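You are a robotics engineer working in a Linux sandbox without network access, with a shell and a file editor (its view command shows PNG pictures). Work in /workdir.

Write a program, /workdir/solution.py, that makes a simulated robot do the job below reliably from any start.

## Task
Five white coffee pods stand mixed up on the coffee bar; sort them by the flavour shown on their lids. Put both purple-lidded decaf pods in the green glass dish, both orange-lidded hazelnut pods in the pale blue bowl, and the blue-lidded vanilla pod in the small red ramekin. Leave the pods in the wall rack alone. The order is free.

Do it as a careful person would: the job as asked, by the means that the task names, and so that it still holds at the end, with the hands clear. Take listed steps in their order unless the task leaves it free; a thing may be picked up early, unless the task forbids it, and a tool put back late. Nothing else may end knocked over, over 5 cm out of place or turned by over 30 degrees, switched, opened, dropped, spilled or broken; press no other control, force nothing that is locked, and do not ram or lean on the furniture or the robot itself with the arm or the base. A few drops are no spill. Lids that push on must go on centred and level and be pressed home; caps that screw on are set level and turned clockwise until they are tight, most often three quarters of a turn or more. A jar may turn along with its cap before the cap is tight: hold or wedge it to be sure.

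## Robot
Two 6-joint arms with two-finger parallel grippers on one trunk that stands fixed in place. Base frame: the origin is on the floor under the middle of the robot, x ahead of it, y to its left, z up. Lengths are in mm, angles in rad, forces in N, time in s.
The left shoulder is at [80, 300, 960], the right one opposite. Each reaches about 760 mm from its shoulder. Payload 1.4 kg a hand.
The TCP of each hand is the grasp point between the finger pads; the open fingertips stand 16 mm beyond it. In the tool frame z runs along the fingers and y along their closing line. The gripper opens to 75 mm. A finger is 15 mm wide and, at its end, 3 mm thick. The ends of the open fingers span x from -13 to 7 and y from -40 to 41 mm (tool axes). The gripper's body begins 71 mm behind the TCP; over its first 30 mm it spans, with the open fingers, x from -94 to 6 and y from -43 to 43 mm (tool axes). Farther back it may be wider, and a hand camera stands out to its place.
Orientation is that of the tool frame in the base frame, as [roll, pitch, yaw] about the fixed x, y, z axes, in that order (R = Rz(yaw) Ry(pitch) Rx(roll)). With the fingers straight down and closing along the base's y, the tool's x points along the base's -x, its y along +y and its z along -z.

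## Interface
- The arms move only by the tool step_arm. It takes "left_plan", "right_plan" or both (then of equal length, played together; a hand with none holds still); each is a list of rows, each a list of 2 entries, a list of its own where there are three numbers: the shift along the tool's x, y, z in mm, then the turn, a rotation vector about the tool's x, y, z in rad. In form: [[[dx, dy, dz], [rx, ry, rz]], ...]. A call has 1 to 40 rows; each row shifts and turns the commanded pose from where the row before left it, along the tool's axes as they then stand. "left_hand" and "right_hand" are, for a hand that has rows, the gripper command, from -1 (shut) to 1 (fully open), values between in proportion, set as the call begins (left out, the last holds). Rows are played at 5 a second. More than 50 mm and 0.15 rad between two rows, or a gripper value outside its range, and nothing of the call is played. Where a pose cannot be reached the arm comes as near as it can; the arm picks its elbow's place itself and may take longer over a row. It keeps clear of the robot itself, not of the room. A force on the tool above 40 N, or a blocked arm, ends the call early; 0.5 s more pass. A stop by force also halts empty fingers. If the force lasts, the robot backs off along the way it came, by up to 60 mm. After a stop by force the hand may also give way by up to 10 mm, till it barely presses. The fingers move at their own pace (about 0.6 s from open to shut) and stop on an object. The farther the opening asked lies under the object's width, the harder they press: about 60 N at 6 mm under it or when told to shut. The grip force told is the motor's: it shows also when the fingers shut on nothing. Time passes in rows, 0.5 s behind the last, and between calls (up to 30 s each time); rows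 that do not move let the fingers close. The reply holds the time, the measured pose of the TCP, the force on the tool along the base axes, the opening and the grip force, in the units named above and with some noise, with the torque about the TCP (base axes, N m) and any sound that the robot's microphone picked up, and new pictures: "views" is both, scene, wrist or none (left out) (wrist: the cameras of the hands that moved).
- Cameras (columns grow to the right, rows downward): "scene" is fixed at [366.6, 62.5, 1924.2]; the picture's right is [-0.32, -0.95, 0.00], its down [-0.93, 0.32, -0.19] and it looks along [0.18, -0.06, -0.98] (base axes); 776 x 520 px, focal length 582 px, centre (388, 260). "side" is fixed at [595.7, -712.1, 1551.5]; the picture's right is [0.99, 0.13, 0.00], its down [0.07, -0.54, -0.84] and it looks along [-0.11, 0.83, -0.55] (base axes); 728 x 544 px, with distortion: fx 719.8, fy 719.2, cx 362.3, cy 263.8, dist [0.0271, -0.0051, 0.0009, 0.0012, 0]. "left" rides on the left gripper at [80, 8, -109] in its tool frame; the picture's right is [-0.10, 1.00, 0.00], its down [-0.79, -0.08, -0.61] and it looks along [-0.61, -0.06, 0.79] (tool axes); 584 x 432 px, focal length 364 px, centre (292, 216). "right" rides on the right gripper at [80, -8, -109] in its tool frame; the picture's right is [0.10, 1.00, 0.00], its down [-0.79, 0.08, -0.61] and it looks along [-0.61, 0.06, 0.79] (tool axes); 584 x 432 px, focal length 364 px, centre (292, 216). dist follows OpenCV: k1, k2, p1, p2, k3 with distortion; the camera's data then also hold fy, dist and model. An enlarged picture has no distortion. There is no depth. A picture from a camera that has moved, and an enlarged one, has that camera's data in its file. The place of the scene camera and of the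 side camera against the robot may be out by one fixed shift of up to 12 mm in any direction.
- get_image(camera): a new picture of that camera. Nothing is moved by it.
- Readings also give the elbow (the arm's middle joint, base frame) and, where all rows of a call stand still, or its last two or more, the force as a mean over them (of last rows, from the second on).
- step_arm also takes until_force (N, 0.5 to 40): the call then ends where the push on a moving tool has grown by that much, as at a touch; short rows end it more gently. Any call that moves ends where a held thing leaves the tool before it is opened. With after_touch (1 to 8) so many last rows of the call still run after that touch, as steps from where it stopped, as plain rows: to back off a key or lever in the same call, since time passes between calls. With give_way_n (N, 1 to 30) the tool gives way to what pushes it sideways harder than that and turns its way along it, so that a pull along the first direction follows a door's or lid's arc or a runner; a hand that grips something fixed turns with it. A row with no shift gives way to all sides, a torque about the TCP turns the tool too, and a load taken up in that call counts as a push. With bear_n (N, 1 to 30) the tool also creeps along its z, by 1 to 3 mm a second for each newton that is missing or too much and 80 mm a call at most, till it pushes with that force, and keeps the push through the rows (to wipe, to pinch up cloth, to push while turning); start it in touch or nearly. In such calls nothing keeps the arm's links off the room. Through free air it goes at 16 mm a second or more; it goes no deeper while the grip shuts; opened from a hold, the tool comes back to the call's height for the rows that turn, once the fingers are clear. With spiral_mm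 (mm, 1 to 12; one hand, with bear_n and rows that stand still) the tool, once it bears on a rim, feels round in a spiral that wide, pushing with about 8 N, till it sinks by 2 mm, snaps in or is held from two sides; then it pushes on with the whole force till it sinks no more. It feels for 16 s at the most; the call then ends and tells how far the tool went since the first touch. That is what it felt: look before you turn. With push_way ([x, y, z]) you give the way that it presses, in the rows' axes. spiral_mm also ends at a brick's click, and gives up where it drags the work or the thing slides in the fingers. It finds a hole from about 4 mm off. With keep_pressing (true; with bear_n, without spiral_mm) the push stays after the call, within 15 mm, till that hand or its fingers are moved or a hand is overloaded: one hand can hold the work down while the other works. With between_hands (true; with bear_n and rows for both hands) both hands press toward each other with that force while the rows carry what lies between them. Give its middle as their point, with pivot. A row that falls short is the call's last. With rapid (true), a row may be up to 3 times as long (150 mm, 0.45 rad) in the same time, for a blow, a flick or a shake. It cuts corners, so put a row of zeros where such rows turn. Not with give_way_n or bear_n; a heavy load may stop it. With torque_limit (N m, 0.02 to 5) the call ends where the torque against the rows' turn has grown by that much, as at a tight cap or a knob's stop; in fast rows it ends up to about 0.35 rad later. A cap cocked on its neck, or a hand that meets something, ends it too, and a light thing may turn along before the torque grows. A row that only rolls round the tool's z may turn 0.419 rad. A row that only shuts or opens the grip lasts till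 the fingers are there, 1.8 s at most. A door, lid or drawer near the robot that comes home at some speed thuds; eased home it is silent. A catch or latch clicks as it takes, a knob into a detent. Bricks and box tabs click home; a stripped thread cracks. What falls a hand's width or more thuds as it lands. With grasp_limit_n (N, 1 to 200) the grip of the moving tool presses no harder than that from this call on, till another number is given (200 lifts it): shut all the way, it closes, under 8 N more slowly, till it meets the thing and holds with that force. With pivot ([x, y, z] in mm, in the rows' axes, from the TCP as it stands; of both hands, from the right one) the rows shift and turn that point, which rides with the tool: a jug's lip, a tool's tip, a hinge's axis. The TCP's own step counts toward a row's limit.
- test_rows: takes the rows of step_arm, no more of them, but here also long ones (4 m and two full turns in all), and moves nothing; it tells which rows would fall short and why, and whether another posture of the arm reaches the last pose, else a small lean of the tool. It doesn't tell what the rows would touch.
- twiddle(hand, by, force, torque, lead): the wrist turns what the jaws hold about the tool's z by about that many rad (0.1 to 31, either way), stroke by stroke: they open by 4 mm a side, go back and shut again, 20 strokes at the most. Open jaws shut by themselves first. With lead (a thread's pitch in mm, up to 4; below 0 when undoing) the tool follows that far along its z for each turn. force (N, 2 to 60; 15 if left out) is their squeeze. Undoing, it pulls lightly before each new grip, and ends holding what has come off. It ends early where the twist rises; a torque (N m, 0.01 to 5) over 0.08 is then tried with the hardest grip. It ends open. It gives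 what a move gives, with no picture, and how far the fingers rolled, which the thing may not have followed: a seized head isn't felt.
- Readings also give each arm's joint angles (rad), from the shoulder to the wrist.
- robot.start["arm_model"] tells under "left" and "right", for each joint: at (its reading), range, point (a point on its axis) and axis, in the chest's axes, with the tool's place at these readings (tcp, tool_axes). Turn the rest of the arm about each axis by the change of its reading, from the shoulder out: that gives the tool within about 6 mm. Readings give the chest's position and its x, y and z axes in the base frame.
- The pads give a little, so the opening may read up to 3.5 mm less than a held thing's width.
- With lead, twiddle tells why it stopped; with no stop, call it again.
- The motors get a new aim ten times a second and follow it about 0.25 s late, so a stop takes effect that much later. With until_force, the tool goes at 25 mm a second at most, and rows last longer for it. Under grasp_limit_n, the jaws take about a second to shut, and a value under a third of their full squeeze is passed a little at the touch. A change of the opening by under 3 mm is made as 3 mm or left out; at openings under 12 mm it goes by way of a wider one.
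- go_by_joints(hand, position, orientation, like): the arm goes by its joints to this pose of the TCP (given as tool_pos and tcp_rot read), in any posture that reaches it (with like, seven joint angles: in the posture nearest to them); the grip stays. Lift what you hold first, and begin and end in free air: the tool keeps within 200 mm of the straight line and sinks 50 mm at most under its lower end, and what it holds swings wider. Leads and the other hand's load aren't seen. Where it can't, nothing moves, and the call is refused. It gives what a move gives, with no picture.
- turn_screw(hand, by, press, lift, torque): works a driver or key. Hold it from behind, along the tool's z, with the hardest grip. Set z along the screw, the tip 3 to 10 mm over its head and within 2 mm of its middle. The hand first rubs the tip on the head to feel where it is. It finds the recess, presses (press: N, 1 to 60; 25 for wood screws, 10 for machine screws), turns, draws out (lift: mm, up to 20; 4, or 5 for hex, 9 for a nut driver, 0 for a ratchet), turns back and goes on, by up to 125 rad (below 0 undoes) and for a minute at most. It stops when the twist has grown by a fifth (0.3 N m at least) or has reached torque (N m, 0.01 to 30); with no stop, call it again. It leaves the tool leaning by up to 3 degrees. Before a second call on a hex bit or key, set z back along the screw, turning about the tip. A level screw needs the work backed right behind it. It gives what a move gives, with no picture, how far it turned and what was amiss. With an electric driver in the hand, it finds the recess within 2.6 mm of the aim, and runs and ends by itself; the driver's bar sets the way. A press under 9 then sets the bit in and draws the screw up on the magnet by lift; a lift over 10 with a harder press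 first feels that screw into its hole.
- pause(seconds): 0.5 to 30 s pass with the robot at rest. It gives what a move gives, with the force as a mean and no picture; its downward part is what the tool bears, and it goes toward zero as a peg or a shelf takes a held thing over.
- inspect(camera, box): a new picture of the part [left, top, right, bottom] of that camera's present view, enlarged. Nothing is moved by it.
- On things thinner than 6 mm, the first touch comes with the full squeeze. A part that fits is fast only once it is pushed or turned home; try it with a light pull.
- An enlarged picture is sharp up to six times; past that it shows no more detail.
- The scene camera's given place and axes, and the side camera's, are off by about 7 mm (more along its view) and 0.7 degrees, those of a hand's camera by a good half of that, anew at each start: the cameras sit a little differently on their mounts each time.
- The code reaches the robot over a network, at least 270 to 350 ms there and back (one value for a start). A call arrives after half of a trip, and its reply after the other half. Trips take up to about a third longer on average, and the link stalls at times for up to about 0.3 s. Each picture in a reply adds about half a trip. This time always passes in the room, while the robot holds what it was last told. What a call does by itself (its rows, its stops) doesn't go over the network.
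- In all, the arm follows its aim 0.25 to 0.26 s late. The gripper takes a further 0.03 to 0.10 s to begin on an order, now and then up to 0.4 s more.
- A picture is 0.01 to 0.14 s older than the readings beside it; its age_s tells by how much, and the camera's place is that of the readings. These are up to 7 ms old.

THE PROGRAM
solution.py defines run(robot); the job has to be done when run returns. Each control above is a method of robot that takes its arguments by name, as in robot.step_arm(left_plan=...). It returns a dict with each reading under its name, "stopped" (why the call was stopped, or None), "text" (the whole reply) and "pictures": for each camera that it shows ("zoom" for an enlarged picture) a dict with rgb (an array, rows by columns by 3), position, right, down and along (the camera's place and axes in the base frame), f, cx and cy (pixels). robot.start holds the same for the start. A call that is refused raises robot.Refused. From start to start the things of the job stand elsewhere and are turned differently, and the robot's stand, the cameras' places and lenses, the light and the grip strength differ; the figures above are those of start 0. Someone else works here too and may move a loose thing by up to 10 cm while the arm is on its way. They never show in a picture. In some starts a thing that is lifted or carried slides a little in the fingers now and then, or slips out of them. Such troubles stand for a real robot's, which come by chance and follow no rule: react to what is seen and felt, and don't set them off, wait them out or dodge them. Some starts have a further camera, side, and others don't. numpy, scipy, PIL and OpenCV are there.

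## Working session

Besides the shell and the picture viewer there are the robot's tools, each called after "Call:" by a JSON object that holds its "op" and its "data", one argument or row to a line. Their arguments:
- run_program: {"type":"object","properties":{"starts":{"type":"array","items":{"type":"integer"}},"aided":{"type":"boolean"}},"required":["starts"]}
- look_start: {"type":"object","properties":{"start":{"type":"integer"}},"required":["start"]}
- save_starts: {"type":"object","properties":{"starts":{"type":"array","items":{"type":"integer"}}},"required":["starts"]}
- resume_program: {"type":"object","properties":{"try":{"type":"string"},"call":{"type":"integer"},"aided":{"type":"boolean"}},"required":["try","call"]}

Start 0 reads:
t: 0.0
left_tool_pos: [399.7, 302.3, 885.0]
left_tcp_rot: [3.138, 0.011, 3.142]
left_force: [0.3, -0.1, 0.1]
left_wrist_torque: [0.01, 0.01, -0.05]
left_gripper_width: 75.1
left_grasp_force: 0.1
left_joint angles: [-0.003, 0.468, 0.0, 1.623, 1.04, 1.574, -0.005]
left_elbow: [198.9, 301.0, 1196.1]
right_tool_pos: [393.5, -302.5, 884.5]
right_tcp_rot: [-3.137, -0.014, -3.14]
right_force: [0.6, -0.5, -0.1]
right_wrist_torque: [0.0, -0.01, 0.0]
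right_gripper_width: 75.1
right_grasp_force: 0.0
right_joint angles: [-0.003, 0.468, 0.0, 1.63, 1.058, 1.576, -0.007]
right_elbow: [198.9, -300.9, 1195.9]
chest position: [0.2, -0.0, 960.1]
chest axes: [[1.0, 0.0, 0.0], [0.0, 1.0, 0.0], [0.0, 0.0, 1.0]]
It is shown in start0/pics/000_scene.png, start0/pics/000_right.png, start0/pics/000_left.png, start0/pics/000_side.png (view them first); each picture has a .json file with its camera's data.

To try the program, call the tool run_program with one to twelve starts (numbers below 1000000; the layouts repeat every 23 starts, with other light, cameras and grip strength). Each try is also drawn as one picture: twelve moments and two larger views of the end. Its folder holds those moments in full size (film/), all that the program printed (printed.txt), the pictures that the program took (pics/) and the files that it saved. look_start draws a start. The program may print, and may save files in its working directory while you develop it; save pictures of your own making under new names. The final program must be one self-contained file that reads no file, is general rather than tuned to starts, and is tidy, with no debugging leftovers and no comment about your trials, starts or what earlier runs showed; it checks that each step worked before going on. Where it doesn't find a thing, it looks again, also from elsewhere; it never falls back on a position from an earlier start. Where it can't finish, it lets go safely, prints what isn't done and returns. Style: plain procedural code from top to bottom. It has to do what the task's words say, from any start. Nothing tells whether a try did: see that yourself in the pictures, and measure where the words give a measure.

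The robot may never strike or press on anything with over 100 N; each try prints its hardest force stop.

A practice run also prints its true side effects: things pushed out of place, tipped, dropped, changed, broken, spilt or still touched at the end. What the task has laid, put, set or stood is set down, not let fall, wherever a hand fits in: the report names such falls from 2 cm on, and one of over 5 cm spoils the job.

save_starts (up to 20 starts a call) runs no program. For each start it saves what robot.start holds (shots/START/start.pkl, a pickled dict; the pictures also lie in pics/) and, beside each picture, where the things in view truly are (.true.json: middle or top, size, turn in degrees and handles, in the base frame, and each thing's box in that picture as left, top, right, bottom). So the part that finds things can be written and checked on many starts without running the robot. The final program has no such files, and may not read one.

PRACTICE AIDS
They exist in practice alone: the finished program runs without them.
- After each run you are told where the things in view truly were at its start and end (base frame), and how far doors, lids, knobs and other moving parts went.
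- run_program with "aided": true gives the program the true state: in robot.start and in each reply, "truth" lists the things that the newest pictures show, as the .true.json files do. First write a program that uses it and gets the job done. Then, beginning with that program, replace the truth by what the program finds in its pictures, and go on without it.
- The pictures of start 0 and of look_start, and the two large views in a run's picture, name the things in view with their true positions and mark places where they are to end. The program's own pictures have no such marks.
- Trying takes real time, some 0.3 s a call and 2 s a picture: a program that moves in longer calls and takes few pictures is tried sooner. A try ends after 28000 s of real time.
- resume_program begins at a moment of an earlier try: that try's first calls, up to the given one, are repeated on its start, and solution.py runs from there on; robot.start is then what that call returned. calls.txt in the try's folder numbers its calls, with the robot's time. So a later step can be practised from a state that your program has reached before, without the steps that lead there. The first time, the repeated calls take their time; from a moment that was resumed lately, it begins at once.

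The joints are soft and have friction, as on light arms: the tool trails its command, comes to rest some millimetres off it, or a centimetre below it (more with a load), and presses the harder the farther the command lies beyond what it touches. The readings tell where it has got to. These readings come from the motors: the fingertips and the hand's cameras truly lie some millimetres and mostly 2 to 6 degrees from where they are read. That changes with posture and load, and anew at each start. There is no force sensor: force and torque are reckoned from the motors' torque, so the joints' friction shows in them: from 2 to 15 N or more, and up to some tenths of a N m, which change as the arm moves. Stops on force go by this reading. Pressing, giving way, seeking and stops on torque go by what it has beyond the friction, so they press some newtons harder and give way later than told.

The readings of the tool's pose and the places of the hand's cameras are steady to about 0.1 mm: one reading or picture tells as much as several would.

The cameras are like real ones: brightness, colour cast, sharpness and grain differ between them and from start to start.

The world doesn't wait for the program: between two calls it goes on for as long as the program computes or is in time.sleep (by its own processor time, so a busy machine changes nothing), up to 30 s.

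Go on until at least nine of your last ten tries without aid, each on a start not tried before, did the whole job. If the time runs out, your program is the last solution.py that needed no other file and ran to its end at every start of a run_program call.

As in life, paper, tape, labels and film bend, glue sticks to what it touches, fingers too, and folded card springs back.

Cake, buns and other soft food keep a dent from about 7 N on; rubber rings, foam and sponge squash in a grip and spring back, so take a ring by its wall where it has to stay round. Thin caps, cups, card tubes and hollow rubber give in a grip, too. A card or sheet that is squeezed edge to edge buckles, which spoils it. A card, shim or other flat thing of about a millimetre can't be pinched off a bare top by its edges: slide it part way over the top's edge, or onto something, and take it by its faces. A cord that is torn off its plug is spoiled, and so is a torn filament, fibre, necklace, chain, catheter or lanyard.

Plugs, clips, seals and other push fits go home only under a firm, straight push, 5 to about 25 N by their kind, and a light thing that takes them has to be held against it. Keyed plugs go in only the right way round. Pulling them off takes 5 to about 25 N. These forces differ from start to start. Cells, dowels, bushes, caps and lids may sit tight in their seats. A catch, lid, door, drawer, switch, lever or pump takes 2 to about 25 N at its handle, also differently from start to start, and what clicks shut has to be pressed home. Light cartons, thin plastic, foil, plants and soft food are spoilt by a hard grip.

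```bash
cd /workdir; ls -laR . | head -60; for f in start0/pics/*.json; do echo $f; cat $f; echo; done; nproc; python3 -c "import cv2, scipy, numpy; print(cv2.__version__, scipy.__version__, numpy.__version__)"
```

```text
.:
total 16
drwxr-xr-x  4 agent agent 4096 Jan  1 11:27 .
drwxr-xr-x 22 root  root  4096 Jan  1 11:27 ..
drwxr-xr-x  2 agent agent 4096 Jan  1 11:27 pics
drwxr-xr-x  3 agent agent 4096 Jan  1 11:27 start0

./pics:
total 8
drwxr-xr-x 2 agent agent 4096 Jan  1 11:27 .
drwxr-xr-x 4 agent agent 4096 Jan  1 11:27 ..

./start0:
total 12
drwxr-xr-x 3 agent agent 4096 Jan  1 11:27 .
drwxr-xr-x 4 agent agent 4096 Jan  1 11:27 ..
drwxr-xr-x 2 agent agent 4096 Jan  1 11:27 pics

./start0/pics:
total 1780
drwxr-xr-x 2 agent agent   4096 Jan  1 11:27 .
drwxr-xr-x 3 agent agent   4096 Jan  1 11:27 ..
-rw-r--r-- 1 agent agent    195 Jan  1  1970 000_left.json
-rw-r--r-- 1 agent agent 325701 Jan  1  1970 000_left.png
-rw-r--r-- 1 agent agent    197 Jan  1  1970 000_right.json
-rw-r--r-- 1 agent agent 319194 Jan  1  1970 000_right.png
-rw-r--r-- 1 agent agent    196 Jan  1  1970 000_scene.json
-rw-r--r-- 1 agent agent 597081 Jan  1  1970 000_scene.png
-rw-r--r-- 1 agent agent    273 Jan  1  1970 000_side.json
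-rw-r--r-- 1 agent agent 551622 Jan  1  1970 000_side.png
start0/pics/000_left.json
{"position": [319.1, 309.7, 993.8], "right": [0.0971, 0.9953, 0.0045], "down": [0.7814, -0.0792, 0.619], "along": [0.6165, -0.0566, -0.7854], "f": 364.2, "cx": 292.0, "cy": 216.0, "age_s": 0.042}
start0/pics/000_right.json
{"position": [314.7, -310.3, 994.7], "right": [-0.1009, 0.9949, -0.0038], "down": [0.7952, 0.0829, 0.6006], "along": [0.5978, 0.0575, -0.7996], "f": 364.2, "cx": 292.0, "cy": 216.0, "age_s": 0.024}
start0/pics/000_scene.json
{"position": [366.6, 62.5, 1924.2], "right": [-0.3234, -0.9463, 0.0], "down": [-0.9285, 0.3173, -0.1931], "along": [0.1827, -0.0624, -0.9812], "f": 582.2, "cx": 388.0, "cy": 260.0, "age_s": 0.046}
start0/pics/000_side.json
{"position": [595.7, -712.1, 1551.5], "right": [0.9914, 0.1312, 0.0], "down": [0.072, -0.5441, -0.8359], "along": [-0.1097, 0.8287, -0.5488], "f": 719.8, "cx": 362.3, "cy": 263.8, "fy": 719.2, "dist": [0.0271, -0.0051, 0.0009, 0.0012, 0], "model": "radial", "age_s": 0.034}
2
4.12.0 1.16.1 2.3.5
```

View /workdir/start0/pics/000_scene.png

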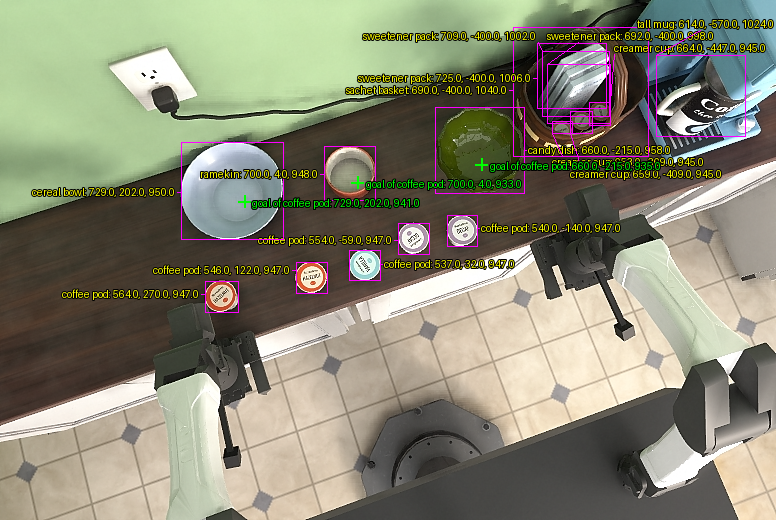

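View /workdir/start0/pics/000_side.png

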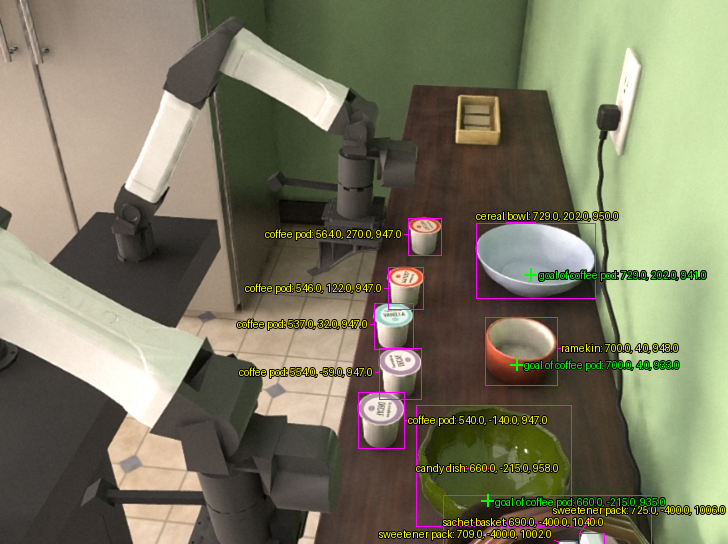

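View /workdir/start0/pics/000_left.png

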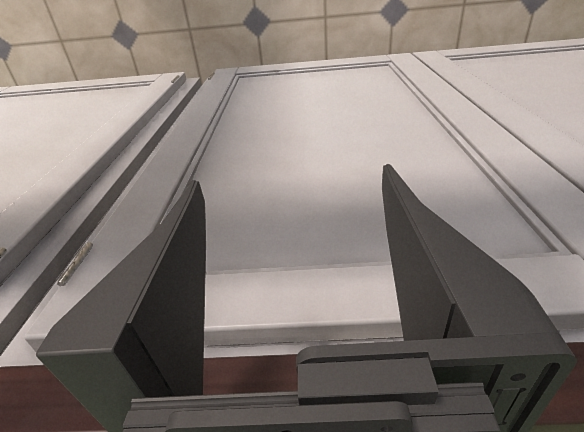

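View /workdir/start0/pics/000_right.png

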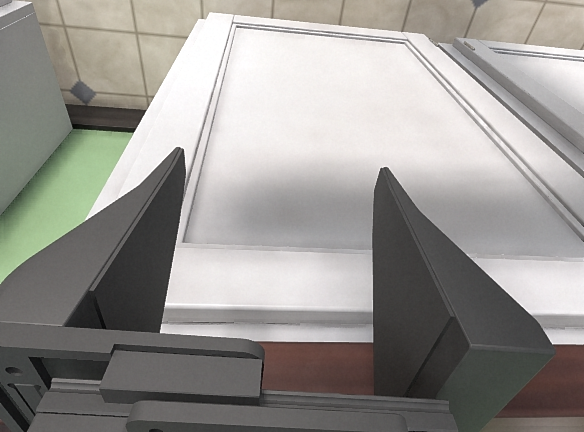

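Call:
{"op": "save_starts", "data": {
  "starts": [0,1,2,3,4,5,6,7,8,9,10,11,12,13,14,15,16,17,18,19]
}}

```text
shots/0: start.pkl, pics/000_scene.true.json, pics/000_right.true.json, pics/000_left.true.json, pics/000_side.true.json
shots/1: start.pkl, pics/000_scene.true.json, pics/000_right.true.json, pics/000_left.true.json, pics/000_side.true.json
shots/2: start.pkl, pics/000_scene.true.json, pics/000_right.true.json, pics/000_left.true.json, pics/000_side.true.json
shots/3: start.pkl, pics/000_scene.true.json, pics/000_right.true.json, pics/000_left.true.json, pics/000_side.true.json
shots/4: start.pkl, pics/000_scene.true.json, pics/000_right.true.json, pics/000_left.true.json, pics/000_side.true.json
shots/5: start.pkl, pics/000_scene.true.json, pics/000_right.true.json, pics/000_left.true.json, pics/000_side.true.json
shots/6: start.pkl, pics/000_scene.true.json, pics/000_right.true.json, pics/000_left.true.json, pics/000_side.true.json
shots/7: start.pkl, pics/000_scene.true.json, pics/000_right.true.json, pics/000_left.true.json, pics/000_side.true.json
shots/8: start.pkl, pics/000_scene.true.json, pics/000_right.true.json, pics/000_left.true.json, pics/000_side.true.json
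shots/9: start.pkl, pics/000_scene.true.json, pics/000_right.true.json, pics/000_left.true.json, pics/000_side.true.json
shots/10: start.pkl, pics/000_scene.true.json, pics/000_right.true.json, pics/000_left.true.json, pics/000_side.true.json
shots/11: start.pkl, pics/000_scene.true.json, pics/000_right.true.json, pics/000_left.true.json, pics/000_side.true.json
shots/12: start.pkl, pics/000_scene.true.json, pics/000_right.true.json, pics/000_left.true.json, pics/000_side.true.json
shots/13: start.pkl, pics/000_scene.true.json, pics/000_right.true.json, pics/000_left.true.json, pics/000_side.true.json
shots/14: start.pkl, pics/000_scene.true.json, pics/000_right.true.json, pics/000_left.true.json, pics/000_side.true.json
shots/15: start.pkl, pics/000_scene.true.json, pics/000_right.true.json, pics/000_left.true.json, pics/000_side.true.json
shots/16: start.pkl, pics/000_scene.true.json, pics/000_right.true.json, pics/000_left.true.json, pics/000_side.true.json
shots/17: start.pkl, pics/000_scene.true.json, pics/000_right.true.json, pics/000_left.true.json, pics/000_side.true.json
shots/18: start.pkl, pics/000_scene.true.json, pics/000_right.true.json, pics/000_left.true.json, pics/000_side.true.json
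shots/19: start.pkl, pics/000_scene.true.json, pics/000_right.true.json, pics/000_left.true.json, pics/000_side.true.json
```

Call:
{"op": "save_starts", "data": {
  "starts": [20,21,22,23,24,25,26,27,28,29,30,31,32,33,34,35,36,37,38,39]
}}

```text
shots/20: start.pkl, pics/000_scene.true.json, pics/000_right.true.json, pics/000_left.true.json, pics/000_side.true.json
shots/21: start.pkl, pics/000_scene.true.json, pics/000_right.true.json, pics/000_left.true.json, pics/000_side.true.json
shots/22: start.pkl, pics/000_scene.true.json, pics/000_right.true.json, pics/000_left.true.json, pics/000_side.true.json
shots/23: start.pkl, pics/000_scene.true.json, pics/000_right.true.json, pics/000_left.true.json, pics/000_side.true.json
shots/24: start.pkl, pics/000_scene.true.json, pics/000_right.true.json, pics/000_left.true.json, pics/000_side.true.json
shots/25: start.pkl, pics/000_scene.true.json, pics/000_right.true.json, pics/000_left.true.json, pics/000_side.true.json
shots/26: start.pkl, pics/000_scene.true.json, pics/000_right.true.json, pics/000_left.true.json, pics/000_side.true.json
shots/27: start.pkl, pics/000_scene.true.json, pics/000_right.true.json, pics/000_left.true.json, pics/000_side.true.json
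shots/28: start.pkl, pics/000_scene.true.json, pics/000_right.true.json, pics/000_left.true.json, pics/000_side.true.json
shots/29: start.pkl, pics/000_scene.true.json, pics/000_right.true.json, pics/000_left.true.json, pics/000_side.true.json
shots/30: start.pkl, pics/000_scene.true.json, pics/000_right.true.json, pics/000_left.true.json, pics/000_side.true.json
shots/31: start.pkl, pics/000_scene.true.json, pics/000_right.true.json, pics/000_left.true.json, pics/000_side.true.json
shots/32: start.pkl, pics/000_scene.true.json, pics/000_right.true.json, pics/000_left.true.json, pics/000_side.true.json
shots/33: start.pkl, pics/000_scene.true.json, pics/000_right.true.json, pics/000_left.true.json, pics/000_side.true.json
shots/34: start.pkl, pics/000_scene.true.json, pics/000_right.true.json, pics/000_left.true.json, pics/000_side.true.json
shots/35: start.pkl, pics/000_scene.true.json, pics/000_right.true.json, pics/000_left.true.json, pics/000_side.true.json
shots/36: start.pkl, pics/000_scene.true.json, pics/000_right.true.json, pics/000_left.true.json, pics/000_side.true.json
shots/37: start.pkl, pics/000_scene.true.json, pics/000_right.true.json, pics/000_left.true.json, pics/000_side.true.json
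shots/38: start.pkl, pics/000_scene.true.json, pics/000_right.true.json, pics/000_left.true.json, pics/000_side.true.json
shots/39: start.pkl, pics/000_scene.true.json, pics/000_right.true.json, pics/000_left.true.json, pics/000_side.true.json
```

```bash
cd /workdir; ls shots/0 shots/0/pics; cat shots/0/pics/000_scene.true.json; echo; python3 -c "
import pickle
d=pickle.load(open('shots/0/start.pkl','rb'))
for k,v in d.items():
    if k=='pictures':
        for c,p in v.items(): print(c,{a:(b if a!='rgb' else b.shape) for a,b in p.items()})
    else: print(k,v)
"
```

```text
shots/0:
pics
start.pkl

shots/0/pics:
000_left.json
000_left.png
000_left.true.json
000_right.json
000_right.png
000_right.true.json
000_scene.json
000_scene.png
000_scene.true.json
000_side.json
000_side.png
000_side.true.json
{"time_s": 0.0, "things": [{"name": "coffee pod", "centre": [554.0, -59.0, 947.0], "size": [51.0, 48.0, 44.0], "yaw": 108.0, "tilt": 0, "foot_top_z": [925.0, 969.0], "box": [398, 223, 429, 254]}, {"name": "candy dish", "centre": [660.0, -215.0, 958.0], "size": [148.0, 144.0, 66.0], "yaw": -90.0, "tilt": 0, "foot_top_z": [925.0, 991.0], "box": [435, 107, 524, 193]}, {"name": "coffee pod", "centre": [540.0, -140.0, 947.0], "size": [51.0, 48.0, 44.0], "yaw": -90.0, "tilt": 0, "foot_top_z": [925.0, 969.0], "box": [447, 215, 477, 246]}, {"name": "coffee pod", "centre": [546.0, 122.0, 947.0], "size": [51.0, 48.0, 44.0], "yaw": -97.0, "tilt": 0, "foot_top_z": [925.0, 969.0], "box": [296, 262, 327, 293]}, {"name": "cereal bowl", "centre": [729.0, 202.0, 950.0], "size": [162.0, 170.0, 50.0], "yaw": 125.0, "tilt": 0, "foot_top_z": [925.0, 975.0], "box": [181, 142, 283, 239]}, {"name": "coffee pod", "centre": [564.0, 270.0, 947.0], "size": [51.0, 48.0, 44.0], "yaw": -65.0, "tilt": 0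, "foot_top_z": [925.0, 969.0], "box": [205, 281, 238, 312]}, {"name": "coffee pod", "centre": [537.0, 32.0, 947.0], "size": [51.0, 48.0, 44.0], "yaw": 14.0, "tilt": 0, "foot_top_z": [925.0, 969.0], "box": [349, 250, 380, 280]}, {"name": "ramekin", "centre": [700.0, 4.0, 948.0], "size": [86.0, 82.0, 45.0], "yaw": -93.0, "tilt": 0, "foot_top_z": [925.0, 970.0], "box": [324, 146, 375, 200]}, {"name": "creamer cup", "centre": [653.0, -369.0, 945.0], "size": [35.0, 35.0, 29.0], "yaw": -90.0, "tilt": 0, "foot_top_z": [931.0, 960.0], "box": [552, 121, 572, 133]}, {"name": "creamer cup", "centre": [659.0, -409.0, 945.0], "size": [35.0, 35.0, 29.0], "yaw": -50.0, "tilt": 0, "foot_top_z": [931.0, 960.0], "box": [570, 111, 592, 133]}, {"name": "creamer cup", "centre": [664.0, -447.0, 945.0], "size": [35.0, 35.0, 29.0], "yaw": -10.0, "tilt": 0, "foot_top_z": [931.0, 960.0], "box": [589, 102, 610, 125]}, {"name": "sachet basket", "centre": [690.0, -400.0, 1040.0], "size": [204.0, 165.0, 230.0], "yaw": -82.0, "tilt": 0, "foot_top_z": [925.0, 1155.0], "handles": [[690.0, -400.0, 1150.0]], "box": [513, 27, 648, 156]}, {"name": "sweetener pack", "centre": [692.0, -400.0, 998.0], "size": [69.0, 14.0, 134.0], "yaw": -82.0, "tilt": 0, "foot_top_z": [931.0, 1065.0], "box": [547, 64, 610, 123]}, {"name": "sweetener pack", "centre": [709.0, -400.0, 1002.0], "size": [77.0, 14.0, 142.0], "yaw": -82.0, "tilt": 0, "foot_top_z": [931.0, 1073.0], "box": [542, 51, 609, 116]}, {"name": "sweetener pack", "centre": [725.0, -400.0, 1006.0], "size": [85.0, 14.0, 150.0], "yaw": -82.0, "tilt": 0, "foot_top_z": [931.0, 1081.0], "box": [537, 43, 606, 108]}, {"name": "tall mug", "centre": [614.0, -570.0, 1024.0], "size": [133.0, 90.0, 152.0], "yaw": -94.0, "tilt": 0, "foot_top_z": [948.0, 1100.0], "box": [656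, 55, 745, 136]}]}
stopped None
text t: 0.0
left_tool_pos: [399.7, 302.3, 885.0]
left_tcp_rot: [3.138, 0.011, 3.142]
left_force: [0.3, -0.1, 0.1]
left_wrist_torque: [0.01, 0.01, -0.05]
left_gripper_width: 75.1
left_grasp_force: 0.1
left_joint angles: [-0.003, 0.468, 0.0, 1.623, 1.04, 1.574, -0.005]
left_elbow: [198.9, 301.0, 1196.1]
right_tool_pos: [393.5, -302.5, 884.5]
right_tcp_rot: [-3.137, -0.014, -3.14]
right_force: [0.6, -0.5, -0.1]
right_wrist_torque: [0.0, -0.01, 0.0]
right_gripper_width: 75.1
right_grasp_force: 0.0
right_joint angles: [-0.003, 0.468, 0.0, 1.63, 1.058, 1.576, -0.007]
right_elbow: [198.9, -300.9, 1195.9]
chest position: [0.2, -0.0, 960.1]
chest axes: [[1.0, 0.0, 0.0], [0.0, 1.0, 0.0], [0.0, 0.0, 1.0]]
t 0.0
left_tool_pos [399.7, 302.3, 885.0]
left_tcp_rot [3.138, 0.011, 3.142]
left_force [0.3, -0.1, 0.1]
left_wrist_torque [0.01, 0.01, -0.05]
left_gripper_width 75.1
left_grasp_force 0.1
left_joint angles [-0.003, 0.468, 0.0, 1.623, 1.04, 1.574, -0.005]
left_elbow [198.9, 301.0, 1196.1]
right_tool_pos [393.5, -302.5, 884.5]
right_tcp_rot [-3.137, -0.014, -3.14]
right_force [0.6, -0.5, -0.1]
right_wrist_torque [0.0, -0.01, 0.0]
right_gripper_width 75.1
right_grasp_force 0.0
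right_joint angles [-0.003, 0.468, 0.0, 1.63, 1.058, 1.576, -0.007]
right_elbow [198.9, -300.9, 1195.9]
chest position [0.2, -0.0, 960.1]
chest axes [[1.0, 0.0, 0.0], [0.0, 1.0, 0.0], [0.0, 0.0, 1.0]]
scene {'position': array([ 366.6,   62.5, 1924.2]), 'right': array([-0.3234, -0.9463,  0.    ]), 'down': array([-0.9285,  0.3173, -0.1931]), 'along': array([ 0.1827, -0.0624, -0.9812]), 'f': 582.2, 'cx': 388.0, 'cy': 260.0, 'age_s': 0.046, 'rgb': (520, 776, 3)}
right {'position': array([ 314.7, -310.3,  994.7]), 'right': array([-0.1009,  0.9949, -0.0038]), 'down': array([0.7952, 0.0829, 0.6006]), 'along': array([ 0.5978,  0.0575, -0.7996]), 'f': 364.2, 'cx': 292.0, 'cy': 216.0, 'age_s': 0.024, 'rgb': (432, 584, 3)}
left {'position': array([319.1, 309.7, 993.8]), 'right': array([0.0971, 0.9953, 0.0045]), 'down': array([ 0.7814, -0.0792,  0.619 ]), 'along': array([ 0.6165, -0.0566, -0.7854]), 'f': 364.2, 'cx': 292.0, 'cy': 216.0, 'age_s': 0.042, 'rgb': (432, 584, 3)}
side {'position': array([ 595.7, -712.1, 1551.5]), 'right': array([0.9914, 0.1312, 0.    ]), 'down': array([ 0.072 , -0.5441, -0.8359]), 'along': array([-0.1097,  0.8287, -0.5488]), 'f': 719.8, 'cx': 362.3, 'cy': 263.8, 'fy': 719.2, 'dist': array([ 0.0271, -0.0051,  0.0009,  0.0012,  0.    ]), 'model': 'radial', 'age_s': 0.034, 'rgb': (544, 728, 3)}
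arm_model {'left': {'at': [-0.00384, 0.46757, 0.0, 1.62403, 1.04004, 1.57499, -0.00436], 'range': [[-2.58309, 3.01942], [-1.53589, 2.05949], [0.0, 0.0], [0.03491, 3.05433], [-1.53589, 1.53589], [0.03491, 3.10669], [-2.05949, 2.05949]], 'point': [[60.0, 300.0, -40.9], [80.0, 300.1, 0.0], [80.0, 300.1, 0.0], [199.0, 300.5, 235.7], [441.4, 301.4, 165.8], [481.6, 301.6, 92.2], [442.4, 301.6, 56.5]], 'axis': [[0.0, 0.0, -1.0], [-0.0038, 1.0, 0.0], [0.0, 0.0, 0.0], [-0.0038, 1.0, 0.0], [-0.0038, 1.0, 0.0], [0.9999, 0.0038, 0.0099], [-0.0099, -0.0043, 0.9999]], 'slides': [False, False, False, False, False, False, False], 'tcp': [399.7, 302.2, -74.9], 'tool_axes': [[-1.0, 0.0006, -0.0099], [0.0005, 1.0, 0.0043], [0.0099, 0.0043, -0.9999]]}, 'right': {'at': [-0.00384, 0.46775, 0.0, 1.63031, 1.05697, 1.57568, -0.00628], 'range': [[-2.58309, 3.01942], [-1.53589, 2.05949], [0.0, 0.0], [0.03491, 3.05433], [-1.53589, 1.53589], [0.03491, 3.10669], [-2.05949, 2.05949]], 'point': [[60.0, -300.0, -40.9], [80.0, -300.1, 0.0], [80.0, -300.1, 0.0], [199.0, -300.5, 235.6], [440.9, -301.5, 164.2], [479.4, -301.6, 89.7], [439.5, -301.7, 54.9]], 'axis': [[0.0, 0.0, 1.0], [0.0039, 1.0, 0.0], [0.0, 0.0, 0.0], [0.0039, 1.0, 0.0], [0.0039, 1.0, 0.0], [-0.9999, 0.0039, 0.0135], [-0.0136, -0.0049, -0.9999]], 'slides': [False, False, False, False, False, False, False], 'tcp': [393.7, -302.4, -75.5], 'tool_axes': [[-0.9999, -0.0025, 0.0136], [-0.0025, 1.0, -0.0048], [-0.0136, -0.0049, -0.9999]]}}
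```

```bash
cd /workdir; mkdir -p dev; cat > dev/mont.py <<'E'
import pickle,sys,cv2,numpy as np
def mont(starts,cam,out,cols=3,w=640):
    ims=[]
    for s in starts:
        d=pickle.load(open(f'shots/{s}/start.pkl','rb'))
        if cam not in d['pictures']: continue
        im=np.array(d['pictures'][cam]['rgb'])[:,:,::-1].copy()
        cv2.putText(im,f'{s} {im.shape[1]}x{im.shape[0]}',(5,25),0,0.8,(0,255,255),2)
        im=cv2.resize(im,(w,int(w*0.7)))
        ims.append(im)
    while len(ims)%cols: ims.append(np.zeros_like(ims[0]))
    cv2.imwrite(out,np.vstack([np.hstack(ims[i:i+cols]) for i in range(0,len(ims),cols)]))
mont(range(0,9),'scene','dev/m0.png')
mont(range(9,18),'scene','dev/m1.png')
mont(range(18,27),'scene','dev/m2.png')
mont(range(0,12),'side','dev/m3.png',4,480)
E
python3 dev/mont.py
```

```text
(no output)
```

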